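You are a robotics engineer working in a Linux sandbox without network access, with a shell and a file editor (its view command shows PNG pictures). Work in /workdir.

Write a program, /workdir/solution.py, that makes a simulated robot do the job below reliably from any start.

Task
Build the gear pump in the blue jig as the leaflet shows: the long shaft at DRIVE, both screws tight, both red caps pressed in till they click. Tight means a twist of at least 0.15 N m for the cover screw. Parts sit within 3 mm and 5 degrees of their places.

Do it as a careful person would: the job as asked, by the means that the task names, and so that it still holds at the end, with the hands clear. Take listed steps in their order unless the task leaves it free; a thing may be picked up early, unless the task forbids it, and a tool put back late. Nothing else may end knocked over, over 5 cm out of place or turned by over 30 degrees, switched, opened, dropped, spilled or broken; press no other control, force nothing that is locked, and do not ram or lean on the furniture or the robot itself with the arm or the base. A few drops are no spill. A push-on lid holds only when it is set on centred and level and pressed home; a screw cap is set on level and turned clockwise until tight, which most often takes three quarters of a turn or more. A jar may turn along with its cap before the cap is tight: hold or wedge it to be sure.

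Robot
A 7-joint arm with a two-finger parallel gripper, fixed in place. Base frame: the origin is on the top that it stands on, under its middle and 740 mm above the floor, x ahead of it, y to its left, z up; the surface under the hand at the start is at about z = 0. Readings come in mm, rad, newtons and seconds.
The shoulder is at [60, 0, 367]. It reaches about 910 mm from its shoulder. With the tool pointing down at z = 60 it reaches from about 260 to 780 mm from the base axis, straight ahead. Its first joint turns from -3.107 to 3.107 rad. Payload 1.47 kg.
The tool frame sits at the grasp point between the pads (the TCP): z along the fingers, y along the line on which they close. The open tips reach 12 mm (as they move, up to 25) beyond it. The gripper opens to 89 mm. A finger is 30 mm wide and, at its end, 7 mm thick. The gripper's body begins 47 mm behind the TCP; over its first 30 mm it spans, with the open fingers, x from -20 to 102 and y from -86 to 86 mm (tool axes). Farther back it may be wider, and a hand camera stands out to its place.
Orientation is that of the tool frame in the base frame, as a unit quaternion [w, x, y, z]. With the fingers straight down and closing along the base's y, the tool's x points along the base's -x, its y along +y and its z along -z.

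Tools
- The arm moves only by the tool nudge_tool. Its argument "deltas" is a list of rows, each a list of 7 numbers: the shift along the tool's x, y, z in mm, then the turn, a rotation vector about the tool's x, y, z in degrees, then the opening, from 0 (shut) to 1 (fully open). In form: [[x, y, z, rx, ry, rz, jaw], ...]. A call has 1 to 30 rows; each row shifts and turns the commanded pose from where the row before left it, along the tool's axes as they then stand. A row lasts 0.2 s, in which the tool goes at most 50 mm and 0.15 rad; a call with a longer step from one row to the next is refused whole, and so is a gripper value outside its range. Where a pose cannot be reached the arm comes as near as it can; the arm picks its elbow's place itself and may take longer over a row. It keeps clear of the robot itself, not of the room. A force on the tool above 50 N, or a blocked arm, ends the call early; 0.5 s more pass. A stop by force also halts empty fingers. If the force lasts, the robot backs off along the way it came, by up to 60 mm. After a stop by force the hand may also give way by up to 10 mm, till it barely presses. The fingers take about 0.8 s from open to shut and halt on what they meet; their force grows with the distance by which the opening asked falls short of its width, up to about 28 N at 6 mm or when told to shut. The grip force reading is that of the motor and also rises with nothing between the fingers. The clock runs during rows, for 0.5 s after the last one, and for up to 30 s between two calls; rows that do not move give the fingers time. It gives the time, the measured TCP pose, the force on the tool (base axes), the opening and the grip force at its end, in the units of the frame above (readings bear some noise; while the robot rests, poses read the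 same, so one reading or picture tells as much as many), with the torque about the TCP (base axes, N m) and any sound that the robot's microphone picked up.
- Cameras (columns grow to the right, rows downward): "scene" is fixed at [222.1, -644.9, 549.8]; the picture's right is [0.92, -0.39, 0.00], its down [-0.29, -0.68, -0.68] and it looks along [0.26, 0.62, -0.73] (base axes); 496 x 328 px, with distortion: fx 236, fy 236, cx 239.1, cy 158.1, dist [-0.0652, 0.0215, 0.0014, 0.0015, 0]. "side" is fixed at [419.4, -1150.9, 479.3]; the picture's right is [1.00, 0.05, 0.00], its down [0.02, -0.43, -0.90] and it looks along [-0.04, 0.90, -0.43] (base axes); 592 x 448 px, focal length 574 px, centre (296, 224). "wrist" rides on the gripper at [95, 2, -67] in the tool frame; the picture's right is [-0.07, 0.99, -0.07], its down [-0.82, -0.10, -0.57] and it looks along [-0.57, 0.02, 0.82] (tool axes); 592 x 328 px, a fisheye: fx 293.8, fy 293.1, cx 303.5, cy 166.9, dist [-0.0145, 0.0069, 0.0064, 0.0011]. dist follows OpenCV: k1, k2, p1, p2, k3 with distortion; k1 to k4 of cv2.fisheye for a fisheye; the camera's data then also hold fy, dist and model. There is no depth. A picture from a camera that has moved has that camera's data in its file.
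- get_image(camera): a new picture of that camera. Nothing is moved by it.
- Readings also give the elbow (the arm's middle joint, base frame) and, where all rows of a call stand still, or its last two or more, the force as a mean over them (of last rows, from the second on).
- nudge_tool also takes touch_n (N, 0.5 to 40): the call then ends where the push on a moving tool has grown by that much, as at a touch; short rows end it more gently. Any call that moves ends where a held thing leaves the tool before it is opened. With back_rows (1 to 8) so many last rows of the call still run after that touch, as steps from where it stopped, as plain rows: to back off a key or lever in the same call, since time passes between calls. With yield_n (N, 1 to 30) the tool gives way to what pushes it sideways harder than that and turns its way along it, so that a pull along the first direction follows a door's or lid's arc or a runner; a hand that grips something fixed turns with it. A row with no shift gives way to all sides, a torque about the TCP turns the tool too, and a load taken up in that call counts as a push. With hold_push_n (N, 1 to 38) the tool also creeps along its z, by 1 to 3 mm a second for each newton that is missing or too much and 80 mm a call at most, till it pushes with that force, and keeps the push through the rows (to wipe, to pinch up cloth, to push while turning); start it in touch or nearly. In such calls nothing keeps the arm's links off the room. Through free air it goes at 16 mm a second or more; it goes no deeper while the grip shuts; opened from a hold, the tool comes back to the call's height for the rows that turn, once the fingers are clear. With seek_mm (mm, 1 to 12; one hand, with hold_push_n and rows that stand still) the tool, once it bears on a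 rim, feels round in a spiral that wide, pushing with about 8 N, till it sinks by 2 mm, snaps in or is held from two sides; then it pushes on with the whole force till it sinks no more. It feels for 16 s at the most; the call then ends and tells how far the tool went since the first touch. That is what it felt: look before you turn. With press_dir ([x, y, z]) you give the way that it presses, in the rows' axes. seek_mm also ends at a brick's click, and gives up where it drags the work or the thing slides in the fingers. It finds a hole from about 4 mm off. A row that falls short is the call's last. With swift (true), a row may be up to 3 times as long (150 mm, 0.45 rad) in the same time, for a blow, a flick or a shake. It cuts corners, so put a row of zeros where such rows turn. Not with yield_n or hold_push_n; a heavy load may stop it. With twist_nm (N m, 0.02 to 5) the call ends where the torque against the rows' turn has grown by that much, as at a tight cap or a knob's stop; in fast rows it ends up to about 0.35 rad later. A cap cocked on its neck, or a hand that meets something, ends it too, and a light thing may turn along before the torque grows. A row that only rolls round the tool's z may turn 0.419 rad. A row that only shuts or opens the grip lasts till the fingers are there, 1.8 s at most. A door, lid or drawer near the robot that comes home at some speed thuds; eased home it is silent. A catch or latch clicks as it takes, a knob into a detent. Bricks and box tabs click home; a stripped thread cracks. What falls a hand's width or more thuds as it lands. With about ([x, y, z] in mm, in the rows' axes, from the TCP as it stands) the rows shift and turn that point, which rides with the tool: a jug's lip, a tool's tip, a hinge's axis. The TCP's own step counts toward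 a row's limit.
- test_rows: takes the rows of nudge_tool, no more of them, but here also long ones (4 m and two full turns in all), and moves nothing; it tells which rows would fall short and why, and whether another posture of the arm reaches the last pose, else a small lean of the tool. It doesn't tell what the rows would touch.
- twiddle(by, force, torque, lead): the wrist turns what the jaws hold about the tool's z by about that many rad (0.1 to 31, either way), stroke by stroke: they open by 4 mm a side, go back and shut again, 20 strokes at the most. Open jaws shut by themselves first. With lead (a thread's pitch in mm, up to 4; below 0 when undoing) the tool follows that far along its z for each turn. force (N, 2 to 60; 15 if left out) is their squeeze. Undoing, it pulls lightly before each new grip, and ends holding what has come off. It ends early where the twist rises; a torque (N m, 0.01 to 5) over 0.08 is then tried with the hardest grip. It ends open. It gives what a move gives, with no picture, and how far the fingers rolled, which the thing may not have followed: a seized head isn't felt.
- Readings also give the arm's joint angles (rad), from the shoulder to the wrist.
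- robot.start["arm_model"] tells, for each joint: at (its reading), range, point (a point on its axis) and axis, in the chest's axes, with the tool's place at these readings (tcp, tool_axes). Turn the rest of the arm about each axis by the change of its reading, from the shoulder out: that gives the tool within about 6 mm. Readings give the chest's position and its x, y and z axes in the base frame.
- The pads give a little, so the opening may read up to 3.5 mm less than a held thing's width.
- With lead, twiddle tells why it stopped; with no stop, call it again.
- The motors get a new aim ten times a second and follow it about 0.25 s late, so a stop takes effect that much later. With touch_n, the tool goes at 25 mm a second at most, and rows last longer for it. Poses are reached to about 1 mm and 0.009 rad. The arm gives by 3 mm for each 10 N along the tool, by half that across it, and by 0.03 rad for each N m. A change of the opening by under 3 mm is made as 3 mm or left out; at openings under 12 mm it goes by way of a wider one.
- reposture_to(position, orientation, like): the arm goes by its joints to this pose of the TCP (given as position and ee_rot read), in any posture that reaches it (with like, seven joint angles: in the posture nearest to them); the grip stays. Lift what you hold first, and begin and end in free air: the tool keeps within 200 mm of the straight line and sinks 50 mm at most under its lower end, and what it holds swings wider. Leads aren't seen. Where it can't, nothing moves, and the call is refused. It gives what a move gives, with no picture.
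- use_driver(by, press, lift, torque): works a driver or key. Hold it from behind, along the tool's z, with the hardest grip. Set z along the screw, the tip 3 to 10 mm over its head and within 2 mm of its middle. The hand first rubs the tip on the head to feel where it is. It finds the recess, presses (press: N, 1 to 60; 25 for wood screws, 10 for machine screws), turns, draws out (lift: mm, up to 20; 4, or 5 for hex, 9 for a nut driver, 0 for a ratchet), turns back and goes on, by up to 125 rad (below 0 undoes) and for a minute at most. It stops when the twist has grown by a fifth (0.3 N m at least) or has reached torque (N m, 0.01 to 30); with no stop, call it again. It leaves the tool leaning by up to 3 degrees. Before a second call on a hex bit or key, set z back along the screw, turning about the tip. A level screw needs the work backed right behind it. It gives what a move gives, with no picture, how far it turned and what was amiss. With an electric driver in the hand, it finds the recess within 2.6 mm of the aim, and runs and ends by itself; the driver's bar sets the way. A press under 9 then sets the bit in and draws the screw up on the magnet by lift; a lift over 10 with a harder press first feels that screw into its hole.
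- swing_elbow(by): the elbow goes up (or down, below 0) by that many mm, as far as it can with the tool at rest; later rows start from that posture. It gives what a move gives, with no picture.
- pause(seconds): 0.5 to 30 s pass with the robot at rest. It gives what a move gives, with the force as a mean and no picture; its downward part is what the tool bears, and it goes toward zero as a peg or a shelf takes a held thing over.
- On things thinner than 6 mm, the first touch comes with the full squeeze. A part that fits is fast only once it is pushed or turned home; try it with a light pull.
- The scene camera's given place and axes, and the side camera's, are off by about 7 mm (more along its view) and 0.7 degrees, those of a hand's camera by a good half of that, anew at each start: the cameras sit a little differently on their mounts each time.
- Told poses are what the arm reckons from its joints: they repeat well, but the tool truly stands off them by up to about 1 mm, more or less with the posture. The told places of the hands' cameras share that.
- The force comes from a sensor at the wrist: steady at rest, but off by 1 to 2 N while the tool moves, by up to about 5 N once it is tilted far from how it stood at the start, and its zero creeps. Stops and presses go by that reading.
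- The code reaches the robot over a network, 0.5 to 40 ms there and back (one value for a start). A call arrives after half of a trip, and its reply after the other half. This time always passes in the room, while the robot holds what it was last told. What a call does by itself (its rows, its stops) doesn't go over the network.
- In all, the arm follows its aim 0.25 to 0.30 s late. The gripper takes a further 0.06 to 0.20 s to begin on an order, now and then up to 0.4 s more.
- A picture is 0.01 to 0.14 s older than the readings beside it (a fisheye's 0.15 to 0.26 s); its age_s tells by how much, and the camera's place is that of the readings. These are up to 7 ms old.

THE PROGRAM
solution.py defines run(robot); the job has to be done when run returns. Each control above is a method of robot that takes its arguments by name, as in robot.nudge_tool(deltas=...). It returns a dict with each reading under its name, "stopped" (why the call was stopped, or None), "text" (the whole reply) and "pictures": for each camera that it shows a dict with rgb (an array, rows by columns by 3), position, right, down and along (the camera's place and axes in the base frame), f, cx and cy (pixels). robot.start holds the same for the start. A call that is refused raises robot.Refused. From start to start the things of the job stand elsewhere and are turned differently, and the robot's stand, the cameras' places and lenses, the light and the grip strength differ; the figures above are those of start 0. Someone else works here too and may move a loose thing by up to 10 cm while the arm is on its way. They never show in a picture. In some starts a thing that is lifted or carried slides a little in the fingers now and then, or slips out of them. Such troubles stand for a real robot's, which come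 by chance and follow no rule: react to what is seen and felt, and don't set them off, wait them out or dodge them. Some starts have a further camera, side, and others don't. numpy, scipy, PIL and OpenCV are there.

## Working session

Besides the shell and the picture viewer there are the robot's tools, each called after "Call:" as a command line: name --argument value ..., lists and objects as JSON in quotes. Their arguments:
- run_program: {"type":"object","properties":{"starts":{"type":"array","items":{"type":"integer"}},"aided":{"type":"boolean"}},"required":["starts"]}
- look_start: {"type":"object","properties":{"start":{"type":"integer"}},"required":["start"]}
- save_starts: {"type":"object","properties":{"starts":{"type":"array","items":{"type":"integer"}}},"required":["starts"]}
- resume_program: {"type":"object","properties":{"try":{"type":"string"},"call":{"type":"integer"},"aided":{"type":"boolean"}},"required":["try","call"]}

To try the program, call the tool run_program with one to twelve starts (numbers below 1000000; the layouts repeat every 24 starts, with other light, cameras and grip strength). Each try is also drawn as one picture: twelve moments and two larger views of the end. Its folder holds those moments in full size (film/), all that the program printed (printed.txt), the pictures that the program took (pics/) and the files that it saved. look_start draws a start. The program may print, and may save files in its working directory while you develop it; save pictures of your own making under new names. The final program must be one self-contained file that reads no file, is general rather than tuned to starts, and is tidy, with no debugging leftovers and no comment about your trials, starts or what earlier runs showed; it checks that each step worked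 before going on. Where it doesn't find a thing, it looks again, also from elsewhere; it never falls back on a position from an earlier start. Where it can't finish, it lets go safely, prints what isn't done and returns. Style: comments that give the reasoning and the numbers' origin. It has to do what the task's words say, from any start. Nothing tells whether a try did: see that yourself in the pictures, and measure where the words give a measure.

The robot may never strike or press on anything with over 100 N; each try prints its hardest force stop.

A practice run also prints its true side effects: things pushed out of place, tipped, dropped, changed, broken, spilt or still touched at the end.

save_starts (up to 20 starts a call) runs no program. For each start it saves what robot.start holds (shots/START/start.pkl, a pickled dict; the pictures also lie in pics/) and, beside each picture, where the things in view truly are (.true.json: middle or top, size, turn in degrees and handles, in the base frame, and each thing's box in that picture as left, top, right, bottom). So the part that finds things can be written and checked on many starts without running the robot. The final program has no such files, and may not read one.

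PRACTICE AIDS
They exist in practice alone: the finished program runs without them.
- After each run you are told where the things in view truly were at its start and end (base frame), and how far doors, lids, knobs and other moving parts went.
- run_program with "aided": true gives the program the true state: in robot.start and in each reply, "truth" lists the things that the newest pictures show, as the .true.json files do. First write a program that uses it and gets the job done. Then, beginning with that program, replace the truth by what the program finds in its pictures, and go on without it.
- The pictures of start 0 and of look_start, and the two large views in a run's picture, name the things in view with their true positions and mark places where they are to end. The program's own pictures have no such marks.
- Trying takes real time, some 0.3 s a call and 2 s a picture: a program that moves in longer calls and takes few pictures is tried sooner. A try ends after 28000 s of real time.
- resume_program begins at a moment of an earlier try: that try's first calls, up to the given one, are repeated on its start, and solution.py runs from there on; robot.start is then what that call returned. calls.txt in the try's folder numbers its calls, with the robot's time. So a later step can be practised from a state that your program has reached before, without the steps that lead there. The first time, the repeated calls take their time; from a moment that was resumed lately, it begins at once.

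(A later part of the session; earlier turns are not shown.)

```bash
cd /workdir && cat src/10_job.py src/09_hand.py
```

```text
# ---------------------------------------------------------------------------------------------
# The job
# ---------------------------------------------------------------------------------------------
# In the pump's frame, which is the end plate's (for the key, in the jig's):
#   seat    where the part's frame ends up      mouth   the height at which its underside can first catch
#   proud   how far above the seat it stands when it has merely dropped in
#   push    the most force while it is held     slack   how far short of its depth it may be let go
#   spot    where the fingertips press it home  tamp    and with what force
Step = namedtuple("Step", "kind seat mouth proud push slack spot tamp")

BODY_STEPS = (
    [Step(END_PLATE, (0, 0, 0), 10, 0, 8, 3, (0, 0, 18), 8)]
    + [Step(BUSH, (x, 0, 4), 18, 0, 14, 2.5, (x, 0, 18), 42) for x in (DRIVE_X, -DRIVE_X)]
    + [Step(DOWEL, (x, y, 4), 18, 0, 20, 9, (x, y, 46), 44) for x, y in Slab.DOWEL_HOLES]
    + [Step(HOUSING, (0, 0, 18), 46, 0, 12, 3, (0, 19, 36), 12),
       Step(DRIVE_GEAR, (DRIVE_X, 0, 6), 36, 0, 8, 3, (DRIVE_X, 0, 73.6), 10),
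       Step(IDLER_GEAR, (-DRIVE_X, 0, 6), 36, 0, 3.5, 3, (-DRIVE_X, 0, 47.6), 10),
       Step(COVER, (0, 0, 36), 73.6, 0, 14, 3, (-DRIVE_X, 0, 36 + BOSS_TOP), 15)])
SCREW_STEPS = [Step(SCREW, (x, y, 12), 52, 5, 3, 8, (x, y, 60), 0) for x, y in Slab.SCREW_HOLES]
# The port on the leaflet's side comes first: the hand has to reach it across the other one.
CAP_STEPS = [Step(CAP, (x, y, 44), 52, 1.3, 4, 1.5, (x, y, 64), 42) for x, y in PORTS[::-1]]
STEPS = BODY_STEPS + SCREW_STEPS + CAP_STEPS
KEY_BACK = Step(KEY, (310, 75, -6), 40, 0, 6, 12, None, 0)


class Job:
    def __init__(self, robot):
        self.arm = Arm(robot)
        self.eye = Eye(self.arm)
        self.hand = Hand(self.arm, self.eye)
        self.placed = {}        # the part that has been put in for a step
        self.clicked = set()
        self.done = set()

    @property
    def bench(self):
        return self.eye.bench

    def persist(self, action, what, attempts=3):
        """Each new attempt comes at the work from another side."""
        for _, self.arm.favour in zip(range(attempts), itertools.cycle((0, 0, 50, -50, 100, -100))):
            try:
                return action()
            except Setback as trouble:
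                print(f"{what}: {trouble}")
        raise CannotFinish(f"{what}: no success in {attempts} attempts")

    def build(self):
        self.persist(self.eye.set_up, "finding the jig and the parts")
        for step in STEPS:
            self.persist(lambda: self.fit(step), step.kind.name, 10)
            if step is SCREW_STEPS[-1]:
                self.persist(self.tighten_screws, "tightening the screws", 14)
                self.persist(self.put_key_back, KEY.name, 6)

    def fit(self, step):
        """Gets a part into that step's seat. Returns how far it stands proud."""
        self.clear_hand()
        for _ in range(6):
            if step in self.placed:
                return self.secure(step)
            self.advance(self.eye.find(step.kind), step)
        raise Setback("it was moved again and again without coming to lie well")

    def advance(self, part, step):
        """One move that brings the part into its seat, or to where it is easier to take."""
        move = self.choose_move(part, step)
        if not move:
            return self.hand.rake(part, *Planner(self.arm, self.bench.room(part)).rake(part.seen, self.bench.top))
        self.hand.take(part, move)
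        if not move.step:
            return self.hand.lay_down()
        seat = self.hand.insert()
        if move.step is step and step is not KEY_BACK:
            part.seat, self.placed[step] = seat, part

    def clear_hand(self):
        """After a setback: puts down what is still held, or notes where it was lost."""
        part, move = self.hand.part, self.hand.move
        if part and not len(self.arm.load):
            part.where, self.hand.part = np.r_[self.arm.pose[:2, 3], self.bench.jig[2, 3]], None
        elif part and self.hand.driver:
            self.hand.stow_key()
        elif part:
            goals = self.resting_goals(part.kind, move.pose)
            placing = Planner(self.arm, self.bench.room()).placing(move.grip, move.width, goals)
            if not placing:
                raise Setback("there is nowhere to put the part down")
            self.hand.move = move._replace(goal=placing[0])
            self.hand.lay_down()

    def choose_move(self, part, step):
        """Straight into the pump if any grip allows it; else stood up, or laid where there is more room."""
        kind, pose = part.kind, part.seen.pose
        choices = [self.seat_goals(step)]
        planner = Planner(self.arm, self.bench.room(part))
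        if tilt_of(pose) > 20 and step is CAP_STEPS[0]:
            # Level fingers may not get past the drive shaft. Stood in the other port, the cap can be taken from above.
            choices.append(self.seat_goals(CAP_STEPS[1]))
        if tilt_of(pose) > 20 and kind not in (SCREW, KEY):
            # The squat bush settles onto its end from up to 52 degrees.
            tilts = (15, -15, 32, -32) if kind is BUSH else (0,)
            choices += [self.resting_goals(kind, spin("y", tilt)) for tilt in tilts]
        if tilt_of(pose) > 160:
            choices += [self.resting_goals(kind, spin("y", tilt)) for tilt in ((120, -120) if kind is CAP else (90, -90))]
        choices.append(self.resting_goals(kind, pose))
        return next(filter(None, (planner.move(part.seen, goals) for goals in choices)), None)

    def seat_goals(self, step):
        kind = step.kind
        yaws = np.arange(0, 360, kind.period if isinstance(kind, Slab) or kind is IDLER_GEAR else 10.0)
        if kind is IDLER_GEAR:
            # A tooth of one gear faces a gap of the other, and they turn opposite ways.
            drive = next(part for part in self.bench.parts if part.kind is DRIVE_GEAR)
            yaws = yaws + Gear.period / 2 - heading_of(drive.seat)
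        costs = np.zeros(len(yaws))
        if kind is KEY:
            # Its handle goes back along the holder, as it was.
            costs = np.where(np.abs(wrap(yaws - 90, 180)) < 25, np.abs(wrap(yaws - 90, 180)) / 10, 10)
        poses = self.bench.frame_of(kind) @ raised(shift(*step.seat), step.proud) @ spin("z", yaws)
        # It has to be in far enough to stand by itself.
        short = {BUSH: 8.6, DOWEL: 4, IDLER_GEAR: 3, SCREW: 20, CAP: 2.5, KEY: 10}.get(kind, 0)
        return Goals(poses, costs, short, step)

    def resting_goals(self, kind, pose):
        """Poses at free places on the bench, tilted like this one."""
        room, shoulder = self.bench.room(), self.arm.chain.shoulder
        rest = rigid((0, 0, 0), pose[:3, :3]) @ shift(0, 0, -kind.length / 2)
        rest = raised(rest, -place(rest, kind.skin)[:, 2].min())
        spots = list(Planner(self.arm, room).free_spots(self.bench.top))
        poses = np.concatenate([shift(*spot) @ spin("z", np.arange(0, 360, 15)) @ rest for spot in spots])
        # A lying part is handiest with its top pointing away from the shoulder, the cover turned as in the pump.
        inward = (poses[:, :2, 2] * unit((shoulder - point(poses))[:, :2])).sum(1)
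        askew = np.abs(wrap(heading_of(poses) - heading_of(self.bench.pump))) * (kind is COVER)
        costs = np.repeat(np.arange(len(spots)), 24) / 2 + 2 * inward + np.maximum(0, askew - 90) / 30
        clear = room.headroom(place(poses, kind.skin), 12) > -1
        return Goals(poses[clear], costs[clear], 0.5, None)

    def secure(self, step):
        """Presses the part home and makes sure that it is there. A screw only has to stand in its hole."""
        part = self.placed[step]
        proud = self.tamp(step)
        there = -2.5 < proud < step.mouth - step.seat[2] - 1
        if not self.eye.inspect(part) or not there:
            part.seat, part.where = None, point(self.bench.pump, *step.spot)
            del self.placed[step]
            raise Setback(f"it is not in its seat (felt {proud:+.1f} mm off its height)")
        if proud > 1.8 + step.proud * (step.kind is SCREW):
            raise Setback(f"it stands {proud:.1f} mm proud")
        if step.kind is CAP and step not in self.clicked and proud > 0.5:
            raise Setback("it has not clicked")
        if step.kind is not SCREW:
            self.done.add(step)
        return proud

    def tamp(self, step):
        """Presses on the part with the shut fingertips. Returns how far it then stands above its seat."""
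        arm, bench = self.arm, self.bench
        tool = Planner(arm, bench.room(self.placed[step])).touch(point(bench.pump, *step.spot))
        above = self.hand.hover(tool, 0, 30 if step.kind is SCREW else 20)
        arm.sounds = ""
        touched = arm.feel(raised(tool, -4), step=3)
        lowest = arm.height
        if touched and step.kind is CAP:
            lowest = arm.press(step.tamp, tool[2, 3] - 2, arm.heard_click)
            if arm.heard_click():
                self.clicked.add(step)
        elif touched and step.tamp:
            lowest = arm.press(step.tamp, tool[2, 3] + 0.2)
        arm.move(above)
        return lowest - tool[2, 3]

    def tighten_screws(self):
        steps = [step for step in SCREW_STEPS if step not in self.done]
        heights = [self.fit(step) for step in steps]
        heads = [point(self.bench.pump, *step.spot) + [0, 0, height] for step, height in zip(steps, heights)]
        self.put_key_back()
        key = self.bench.key
        # Along its handle the key keeps the lean that it has in its holder; across, the jaws right it.
        hole = self.bench.jig @ shift(*KEY_BACK.seat)
        upright = hole @ spin("z", heading_of(inverse(hole) @ key.seen.pose))
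        pivot = (KEY_BACK.mouth - KEY_BACK.seat[2]) / 2
        lean = np.degrees((inverse(upright) @ key.seen.pose)[1, 3] / (Key.HANDLE - pivot))
        key.seen.pose = upright @ shift(0, 0, pivot) @ spin("x", -lean) @ shift(0, 0, -pivot)
        move = Planner(self.arm, self.bench.room(key)).move(key.seen, self.seat_goals(KEY_BACK))
        if not move:
            raise Setback("the hand cannot get at the key")
        self.hand.take(key, move._replace(opening=40))
        for step, head in zip(steps, heads):
            self.hand.drive(head)
            self.done.add(step)
        self.hand.stow_key()
        # A screw that binds on its way down would feel tight, too.
        for step in steps:
            if self.tamp(step) > 1.5:
                self.done.remove(step)
                raise Setback("a screw's head is not down on the cover")

    def put_key_back(self):
        """Sees to it that the key stands in its holder."""
        self.clear_hand()
        for _ in range(4):
            key = self.eye.find(KEY)
            if key.seen.floor > -np.inf:
                return
            self.advance(key, KEY_BACK)
        raise Setback("the key does not go back into its holder")

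    def retire(self):
        """Leaves the hand empty, open and well above the bench."""
        try:
            self.persist(self.clear_hand, "putting the part down", 2)
        except CannotFinish:
            self.arm.feel(raised(self.arm.pose, -self.arm.height), step=5)
            self.hand.let_go()
        self.arm.move(raised(self.arm.pose, max(10, 200 - self.arm.height)))
        self.arm.jaws(60)


def run(robot):
    job = Job(robot)
    try:
        job.build()
        print("The pump is built.")
    except CannotFinish as trouble:
        left = [step.kind.name for step in STEPS if step not in job.done]
        print(f"Stopped: {trouble}. Not done: {', '.join(left)}.")
    job.retire()
# ---------------------------------------------------------------------------------------------
# Handling one part
# ---------------------------------------------------------------------------------------------

def pecks(kind):
    """Where else to try when a part does not go in: along the pads, across them, and a turn.

    Chamfers take up about 1 mm. Only along the pads can a part have slid far.
    """
    def along(*distances):
        return [(side * x, 0, 0) for x in distances for side in (1, -1)]

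    near = [(x, y, 0) for x, y, _ in circle(0, 0, 0, 1.2, 6)[[0, 3, 1, 4, 2, 5]]]
    far = [(x, y, 0) for x, y, _ in circle(0, 0, 0, 2.4, 8)[[0, 4, 2, 6, 1, 5, 3, 7]]]
    if kind is IDLER_GEAR:
        return [(0, 0, Gear.period / 2)] + near + [(0, 0, Gear.period / 4), (0, 0, -Gear.period / 4)] + along(2.4)
    return near + [(0, 0, 1.8), (0, 0, -1.8)] * isinstance(kind, Slab) + far + along(3.8)


class Hand:
    """Takes a part, and puts it into a hole or down again."""

    def __init__(self, arm, eye):
        self.arm, self.eye = arm, eye
        self.part, self.move = None, None
        self.driver = None      # while the key is held by its handle

    def hover(self, tool, opening, least):
        """Goes to above the tool's pose, to where nothing is near but at least by so much."""
        arm, room = self.arm, self.eye.bench.room(self.part)
        above = raised(tool, max(least, Arm.MARGIN - arm.headroom(room, tool, opening)))
        arm.travel(room, above, 0 if self.part else opening, like=arm.posture_for(room, tool, Arm.LIFT))
        return above

    def take(self, part, move):
        arm, bench = self.arm, self.eye.bench
        tool = move.pose @ move.grip
        way_out = self.way_out(np.vstack([place(tool, finger_points(move.opening)), place(move.pose, part.kind.skin)]))
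        arm.settle(inverse(way_out) @ self.hover(way_out @ tool, move.opening, 25))
        depth = part.seen.floor - move.pose[2, 3]       # in its hole, if it stands in one
        if depth < 0:
            self.check_still_there(part)
        # Where the tips must all but touch the bench top, they feel for it first.
        gap = place(tool, finger_points(move.opening))[:, 2].min() - bench.top[2, 3]
        if gap < 2.5:
            touched = arm.feel(raised(tool, -gap - 2.5), step=4)
            blocked = arm.height > tool[2, 3] - gap + 2
            if not blocked:
                arm.move(raised(arm.pose, gap if touched else gap + 1))
        else:
            blocked = arm.feel(tool, step=5) and arm.height > tool[2, 3] + 1.5
            tool = raised(tool, arm.height - tool[2, 3])
        if blocked:
            arm.snags.append(move.pose @ move.grip)
            raise Setback("the fingers met something on their way down")
        grip = inverse(raised(move.pose, arm.height - tool[2, 3])) @ arm.pose
        arm.jaws(0)
        # The pads give by up to 3.5 mm.
        if not move.width - 3.5 < arm.width < move.width + 1.5:
            width = arm.width
            arm.jaws(move.opening)
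            arm.snags.append(tool)
            if width < 1:
                bench.misses.append(part.seen)
            raise Setback(f"the jaws shut to {width:.1f} mm instead of {move.width:.1f}")
        self.part, part.seen = part, None
        self.driver = Driver(arm, grip) if part.kind is KEY and depth > 0 else None
< truncated lines 296-324 >
... check_still_there(self, part):
        """A last look from just above the grip. It is a poor angle, so it is not heeded twice in a row."""
        view, seen = self.eye.picture(), part.seen
        hidden = self.eye.bench.room(part).hides(seen.middle + circle(0, 0, 0, 4, 6), view.eye).any()
        again = Sighting([view.tinted(part.kind.material)], part.kind, seen.spot, seen.tilt)
        gone = again.quality < 0.25 or np.linalg.norm(again.middle - seen.middle) > 3
        part.doubted = gone and not part.doubted and not hidden
        if part.doubted:
            raise Setback("it does not seem to be where it was")

    def check_grip(self, view):
        """Follows the part if it has sunk in the fingers.

        One picture tells its height less well than the way it was taken does, so only a clearly
        better fit counts, and only beyond the 2.5 mm by which the picture may misjudge it.
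        """
        kind, tool = self.part.kind, self.arm.pose
        view, pose = view.tinted(kind.material), tool @ inverse(self.move.grip)
        eye = point(inverse(pose), *view.eye)
        edges = kind.edges(eye, held=True)
        sunk, aside = combinations(np.arange(-1, 16, 0.5), np.arange(-1.5, 2, 0.5))
        pixels, normals = view.trace(shift(*tool[:2, 1, None] * aside, -sunk) @ pose, edges)
        lengths = apparent_lengths(edges, eye) * view.shows(pixels)
        scores = (lengths * view.support(pixels, normals)).sum(1) / (lengths.sum(1) + 5)
        if scores.max() > scores[sunk <= 2.5].max() + 0.2:
            self.hold(self.move._replace(grip=inverse(raised(pose, -sunk[scores.argmax()])) @ tool))

    def insert(self):
        """Brings the part over its seat, lowers it in by touch and lets go. Returns its pose in the pump."""
        arm, bench, step = self.arm, self.eye.bench, self.move.step
        seat = inverse(bench.frame_of(step.kind)) @ self.move.goal
        depth = step.mouth - seat[2, 3]
        self.hover(self.move.goal @ self.move.grip, self.move.width, depth + 10)
        view = self.eye.picture()
        self.check_grip(view)
        if not isinstance(step.kind, (Slab, Key)):
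            for points in step.kind.obstacles(arm.pose @ inverse(self.move.grip)):
                view.cover(points, 3)
            bench.find_pump([view])
        self.lower(raised(bench.frame_of(step.kind) @ seat, self.move.short), depth - self.move.short, step)
        self.let_go()
        return raised(seat, -step.proud)

    def lower(self, goal, depth, step):
        """Lowers the part by that depth to the goal. Wherever it hangs, it is tried a little to the side."""
        arm, grip = self.arm, self.move.grip
        floor, pads = (goal @ grip)[2, 3], spin("z", heading_of(goal @ grip))
        above = raised(goal @ grip, depth + 3)
        arm.move(raised(above, max(0, arm.height - above[2, 3])), step=15)
        if not arm.feel(above, step=5):
            arm.settle(above)
        aim, least, tries = goal, np.inf, None
        while True:
            arm.feel(raised(aim @ grip, -1.0 if self.move.short == 0 else 0), step=3, force=min(step.push, 4))
            left = arm.press(step.push, floor + 0.5) - floor
            if np.linalg.norm((point(arm.pose) - point(aim @ grip))[:2]) > 4:
                arm.move(raised(arm.pose, depth - left + 8), step=7)
                raise Setback("it has keeled over between the fingers")
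            if left < step.slack:
                return
            if left < least - 3:        # it got past one catch; the search begins anew at the next
                goal, least, tries = aim, left, iter(pecks(step.kind))
            x, y, turn = next(tries, (None,) * 3)
            if x is None:
                arm.move(raised(arm.pose, depth - left + 8), step=7)
                raise Setback(f"it hangs {left:.1f} mm above its seat")
            aim = shift(*point(pads, x, y)) @ goal @ spin("z", turn)
            arm.move(raised(arm.pose, 2.5), raised(aim @ grip, arm.height - floor + 2.5))

    def lay_down(self):
        """Sets the part on the bench by touch and lets go."""
        arm, move = self.arm, self.move
        self.hover(move.goal @ move.grip, move.width, 15)
        self.check_grip(self.eye.picture())
        tool = move.goal @ self.move.grip
        arm.move(raised(tool, 10), step=15)
        if not arm.feel(raised(tool, -8), step=2, force=2.5):
            raise Setback("the bench top was not felt under the part")
        self.let_go()

    def let_go(self):
        self.part.where = point(self.arm.pose @ inverse(self.move.grip), z=self.part.kind.length / 2)
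        self.arm.jaws(self.move.width + RELEASE * (3 if self.part.kind is KEY else 1))     # the key will lean
        self.part = None
        self.arm.move(raised(self.arm.pose, 45), step=12)

    def drive(self, head):
        """Tightens the screw whose head's top is at that point, with the key that is held."""
        pump, move = self.eye.bench.pump, self.move
        first, angle = Planner(self.arm, self.eye.bench.room(self.part)).stroke(head, move.grip, move.width)
        self.hover(shift(*head) @ spin("z", first) @ move.grip, move.width, 20 - self.driver.tip[2])
        self.driver.aim(head, pump @ spin("z", 180 * (point(inverse(pump), *head)[0] < 0)) @ shift(46, 0, 52), angle)
        self.driver.tighten()

    def stow_key(self):
        """Back into its holder, with the hand as it was when it took the key."""
        move = self.move
        self.hover(move.pose @ move.grip, move.width, 66 - self.driver.tip[2])
        self.driver.aim(point(self.eye.bench.jig, 310, 75, 40), self.eye.bench.jig @ shift(282, 63, 40) @ spin("z", 180), 0)
        self.driver.stow(46)
        self.let_go()


class Driver:
    """Works with the key, which is held by its handle.

    use_driver needs the key in line with the fingers, but the holder is mostly out of an upright
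    hand's reach. So the hand swings round the key instead. The key may sink and swing between the
    pads, and its handle hides its tip from the camera, so where the tip is has to be felt.
    """
    LEAD = 1.25         # M8
    SOCKET = 4.7        # its depth, as felt with the key
    PRESS = 4
    TIGHT = 0.3         # N m: twice what the task asks, and half of what pries the jaws open
    CLEAR = 9           # the tip's height over a hole between two tries

    def __init__(self, arm, grip):
        self.arm, self.grip = arm, grip
        self.tip = np.zeros(3)      # where the key's tip really is, in the frame that the key had when it was taken

    def aim(self, mouth, edge, angle):
        """Begins work on a hole, with the key above it.

        The edge is a frame on the rim of a flat top nearby, its x pointing out; the angle is a stroke's.
        """
        self.mouth, self.edge, self.angle = mouth.copy(), edge, angle
        self.first = self.yaw = heading_of(self.key)
        self.tare()
        self.guess = np.zeros(3)    # how far aside the next try goes
        self.misses = 0
        self.felt = []              # the key's frames while its tip sat in the socket

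    def tare(self):
        """Notes what the wrist reads in free air; its zero is off by up to 0.1 N m."""
        self.idle_force, self.idle_torque = self.arm.force, self.arm.torque

    @property
    def key(self):
        return self.arm.pose @ inverse(self.grip)

    @property
    def depth(self):
        return self.mouth[2] - point(self.key, *self.tip)[2]

    @property
    def engaged(self):
        return abs(self.depth - self.SOCKET) < 2.2

    @property
    def twist(self):
        """The torque about the screw's axis."""
        arm = self.arm
        return (arm.torque - self.idle_torque + np.cross(point(arm.pose) - self.mouth, arm.force) / 1000)[2]

    def tool(self, yaw, lift):
        return raised(shift(*self.mouth), lift) @ spin("z", yaw) @ shift(*-self.tip - self.guess) @ self.grip

    def tighten(self):
        """Strokes, a sixth of a turn at a time, till the screw is tight. It takes about four turns."""
        sixths = 0
        while sixths < 40:
            # The handle starts 16 mm above the pads' end, and 13 mm at the tip is a lean of 7 degrees.
            if self.tip[2] < -8 or abs(self.tip[1]) > 13:
                raise Setback("the key has slid in the fingers and is taken anew")
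            self.set_down()
            for count in range(self.angle // 60):
                # Within a sixth of a turn the flats line up and the tip drops in, if it is over the socket.
                stopped = self.turn(60, twist_nm=self.TIGHT / 2)
                if self.engaged:
                    sixths += 1
                    self.learn()
                    if stopped or self.twist > self.TIGHT / 2:
                        if self.pull_tight():
                            return self.lift_off()
                        break
                elif count or not 0.8 < self.depth < self.SOCKET:       # a tip that has just caught gets one more sixth
                    break
            depth, engaged = self.depth, self.engaged
            self.lift_off()
            if not engaged:
                self.search(depth)
        raise Setback("the screw does not come tight")

    def stow(self, depth):
        """Puts the key into a plain hole of that depth."""
        arm = self.arm
        self.set_down()
        while self.depth < 5:
            reached = self.depth
            self.rise()
            self.search(reached)
            self.set_down()
        # With the handle brought over the hole, the key swings back upright about its tip.
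        self.tip[1] = 0
        arm.move(self.tool(self.yaw, -self.depth), step=3)
        arm.feel(self.tool(self.yaw, -depth - 1), step=4, force=4)
        arm.press(8, self.tool(self.yaw, 3 - depth)[2, 3])

    def search(self, depth):
        """The tip got only to that depth. Chooses where to try next; a tip that was not on the rim is felt anew."""
        self.felt.clear()
        self.misses += 1
        if self.misses > 16:
            raise Setback("the key does not find its hole")
        if self.misses % 8 == 1 or not -1.2 < depth < self.SOCKET:
            self.guess, self.guesses = np.zeros(3), itertools.cycle(pecks(KEY)[self.misses // 8 * 6:])
            self.feel_tip()
        else:
            along, across, _ = next(self.guesses)
            self.guess = np.array([across, along, 0])

    def feel_tip(self):
        """Touches the flat top with the tip, and then its flank. That tells how far the key has sunk and swung."""
        def tool(out, up):
            return shift(*point(self.edge, out, 0, up) - self.mouth) @ self.tool(self.yaw, 0)

        def tip():
            return point(inverse(self.edge) @ self.key, *self.tip)

        arm, middle = self.arm, self.first - self.angle / 2
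        self.swing(middle + wrap(heading_of(self.edge) + 90 - middle, 180))
        high = tip()[2]
        arm.move(tool(-12, high), step=15)
        if not arm.feel(tool(-12, -5), step=3):
            raise Setback("the key's tip was not felt")
        self.tip[2] -= tip()[2]
        arm.move(tool(-12, 8), tool(18, 8), step=15)
        arm.feel(tool(18, -3.5), step=3)
        # A sideways 3 N would swing the key, so the force is read at rest, where it is steady to 0.3 N.
        forces = []
        for out in np.arange(17, -12, -2):
            arm.run(arm.line(arm.pose, tool(out, -3.5), 4) + 3 * [arm.row()])
            forces.append(arm.force @ self.edge[:3, 0])
            if forces[-1] > np.median(forces[:3]) + 0.9:
                self.tip[1] += (KEY.sections[0, 2] - tip()[0]) * (self.edge[:3, 0] @ self.key[:3, 1])
                break
        arm.move(tool(8, -3.5), tool(8, high), step=8)

    def swing(self, yaw):
        """Swings round above the hole."""
        arm = self.arm
        poses = self.tool(np.linspace(self.yaw, yaw, int(abs(yaw - self.yaw) / 8) + 2), max(self.CLEAR, -self.depth))
        if arm.run(arm.line(arm.pose, poses[0], 10) + arm.rows_through(poses) + [arm.row()]):
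            raise Setback(f"the hand was stopped with the key ({arm.stopped})")
        self.yaw = yaw

    def set_down(self):
        """Goes back to the stroke's start, and lowers the tip till it bears."""
        arm, above = self.arm, self.tool(self.first, self.CLEAR)
        self.swing(self.first)
        if self.depth > -self.CLEAR - 2 or not arm.feel(above, step=5):
            arm.settle(above)
            self.tare()
            arm.feel(self.tool(self.yaw, -2 * self.SOCKET))

    def turn(self, angle, **options):
        """Turns clockwise. On the way it gives in to side forces and makes up the push along the screw."""
        arm = self.arm
        count = int(np.ceil(abs(angle) / 6))
        share = np.linspace(0, 1, count + 1)
        # The hand's tilt under load about doubles the sideways give at the key's tip.
        relief = arm.give((arm.force - [0, 0, self.PRESS]) * [1.5, 1.5, 1])[0]
        offsets = np.minimum(1, share * count / 2)[:, None] * relief if count > 1 else share[:, None] * relief
        poses = shift(*offsets.T) @ self.tool(self.yaw - share * angle, -share * angle / 360 * self.LEAD)
        stopped = arm.run(arm.rows_through(poses) + [arm.row()], **options)
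        turned = wrap(self.yaw - heading_of(self.key))
        self.yaw -= turned
        if self.engaged:
            self.mouth[2] -= turned / 360 * self.LEAD
        return stopped

    def learn(self):
        """The tip stays in the socket as the hand swings round, which tells where each of them is."""
        self.tip, self.guess, self.misses = self.tip + self.guess, np.zeros(3), 0
        self.felt.append(self.key)
        rows = [np.c_[key[:2, :2], -np.eye(2), -key[:2, 3]] for key in self.felt]
        rows = np.vstack(rows + [0.3 * np.c_[np.eye(4), np.r_[self.tip[:2], self.mouth[:2]]]])      # in doubt both stay
        tip, mouth = np.linalg.lstsq(rows[:, :4], rows[:, 4], rcond=None)[0].reshape(2, 2)
        self.edge = shift(*mouth - self.mouth[:2], 0) @ self.edge
        self.tip[:2], self.mouth[:2] = tip, mouth

    def pull_tight(self):
        """Steps of about 0.08 N m till the twist is enough. A stop by twist would slacken it unread."""
        for _ in range(7):
            if self.twist > self.TIGHT:
                break
            self.turn(6)
        return self.twist > self.TIGHT

    def lift_off(self):
        """Takes the twist off the key and draws it out.

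        A key that still binds would lift the pump, so the first pull is no longer than the arm gives.
        """
        arm = self.arm
        for _ in range(20):
            if self.twist < self.TIGHT / 5:
                arm.move(raised(arm.pose, 7), step=4)
                if arm.force[2] > self.idle_force[2] - 4:
                    break
            self.turn(-2)
        self.rise()

    def rise(self):
        self.arm.move(raised(self.arm.pose, max(4, self.depth + self.CLEAR)), step=6)
```

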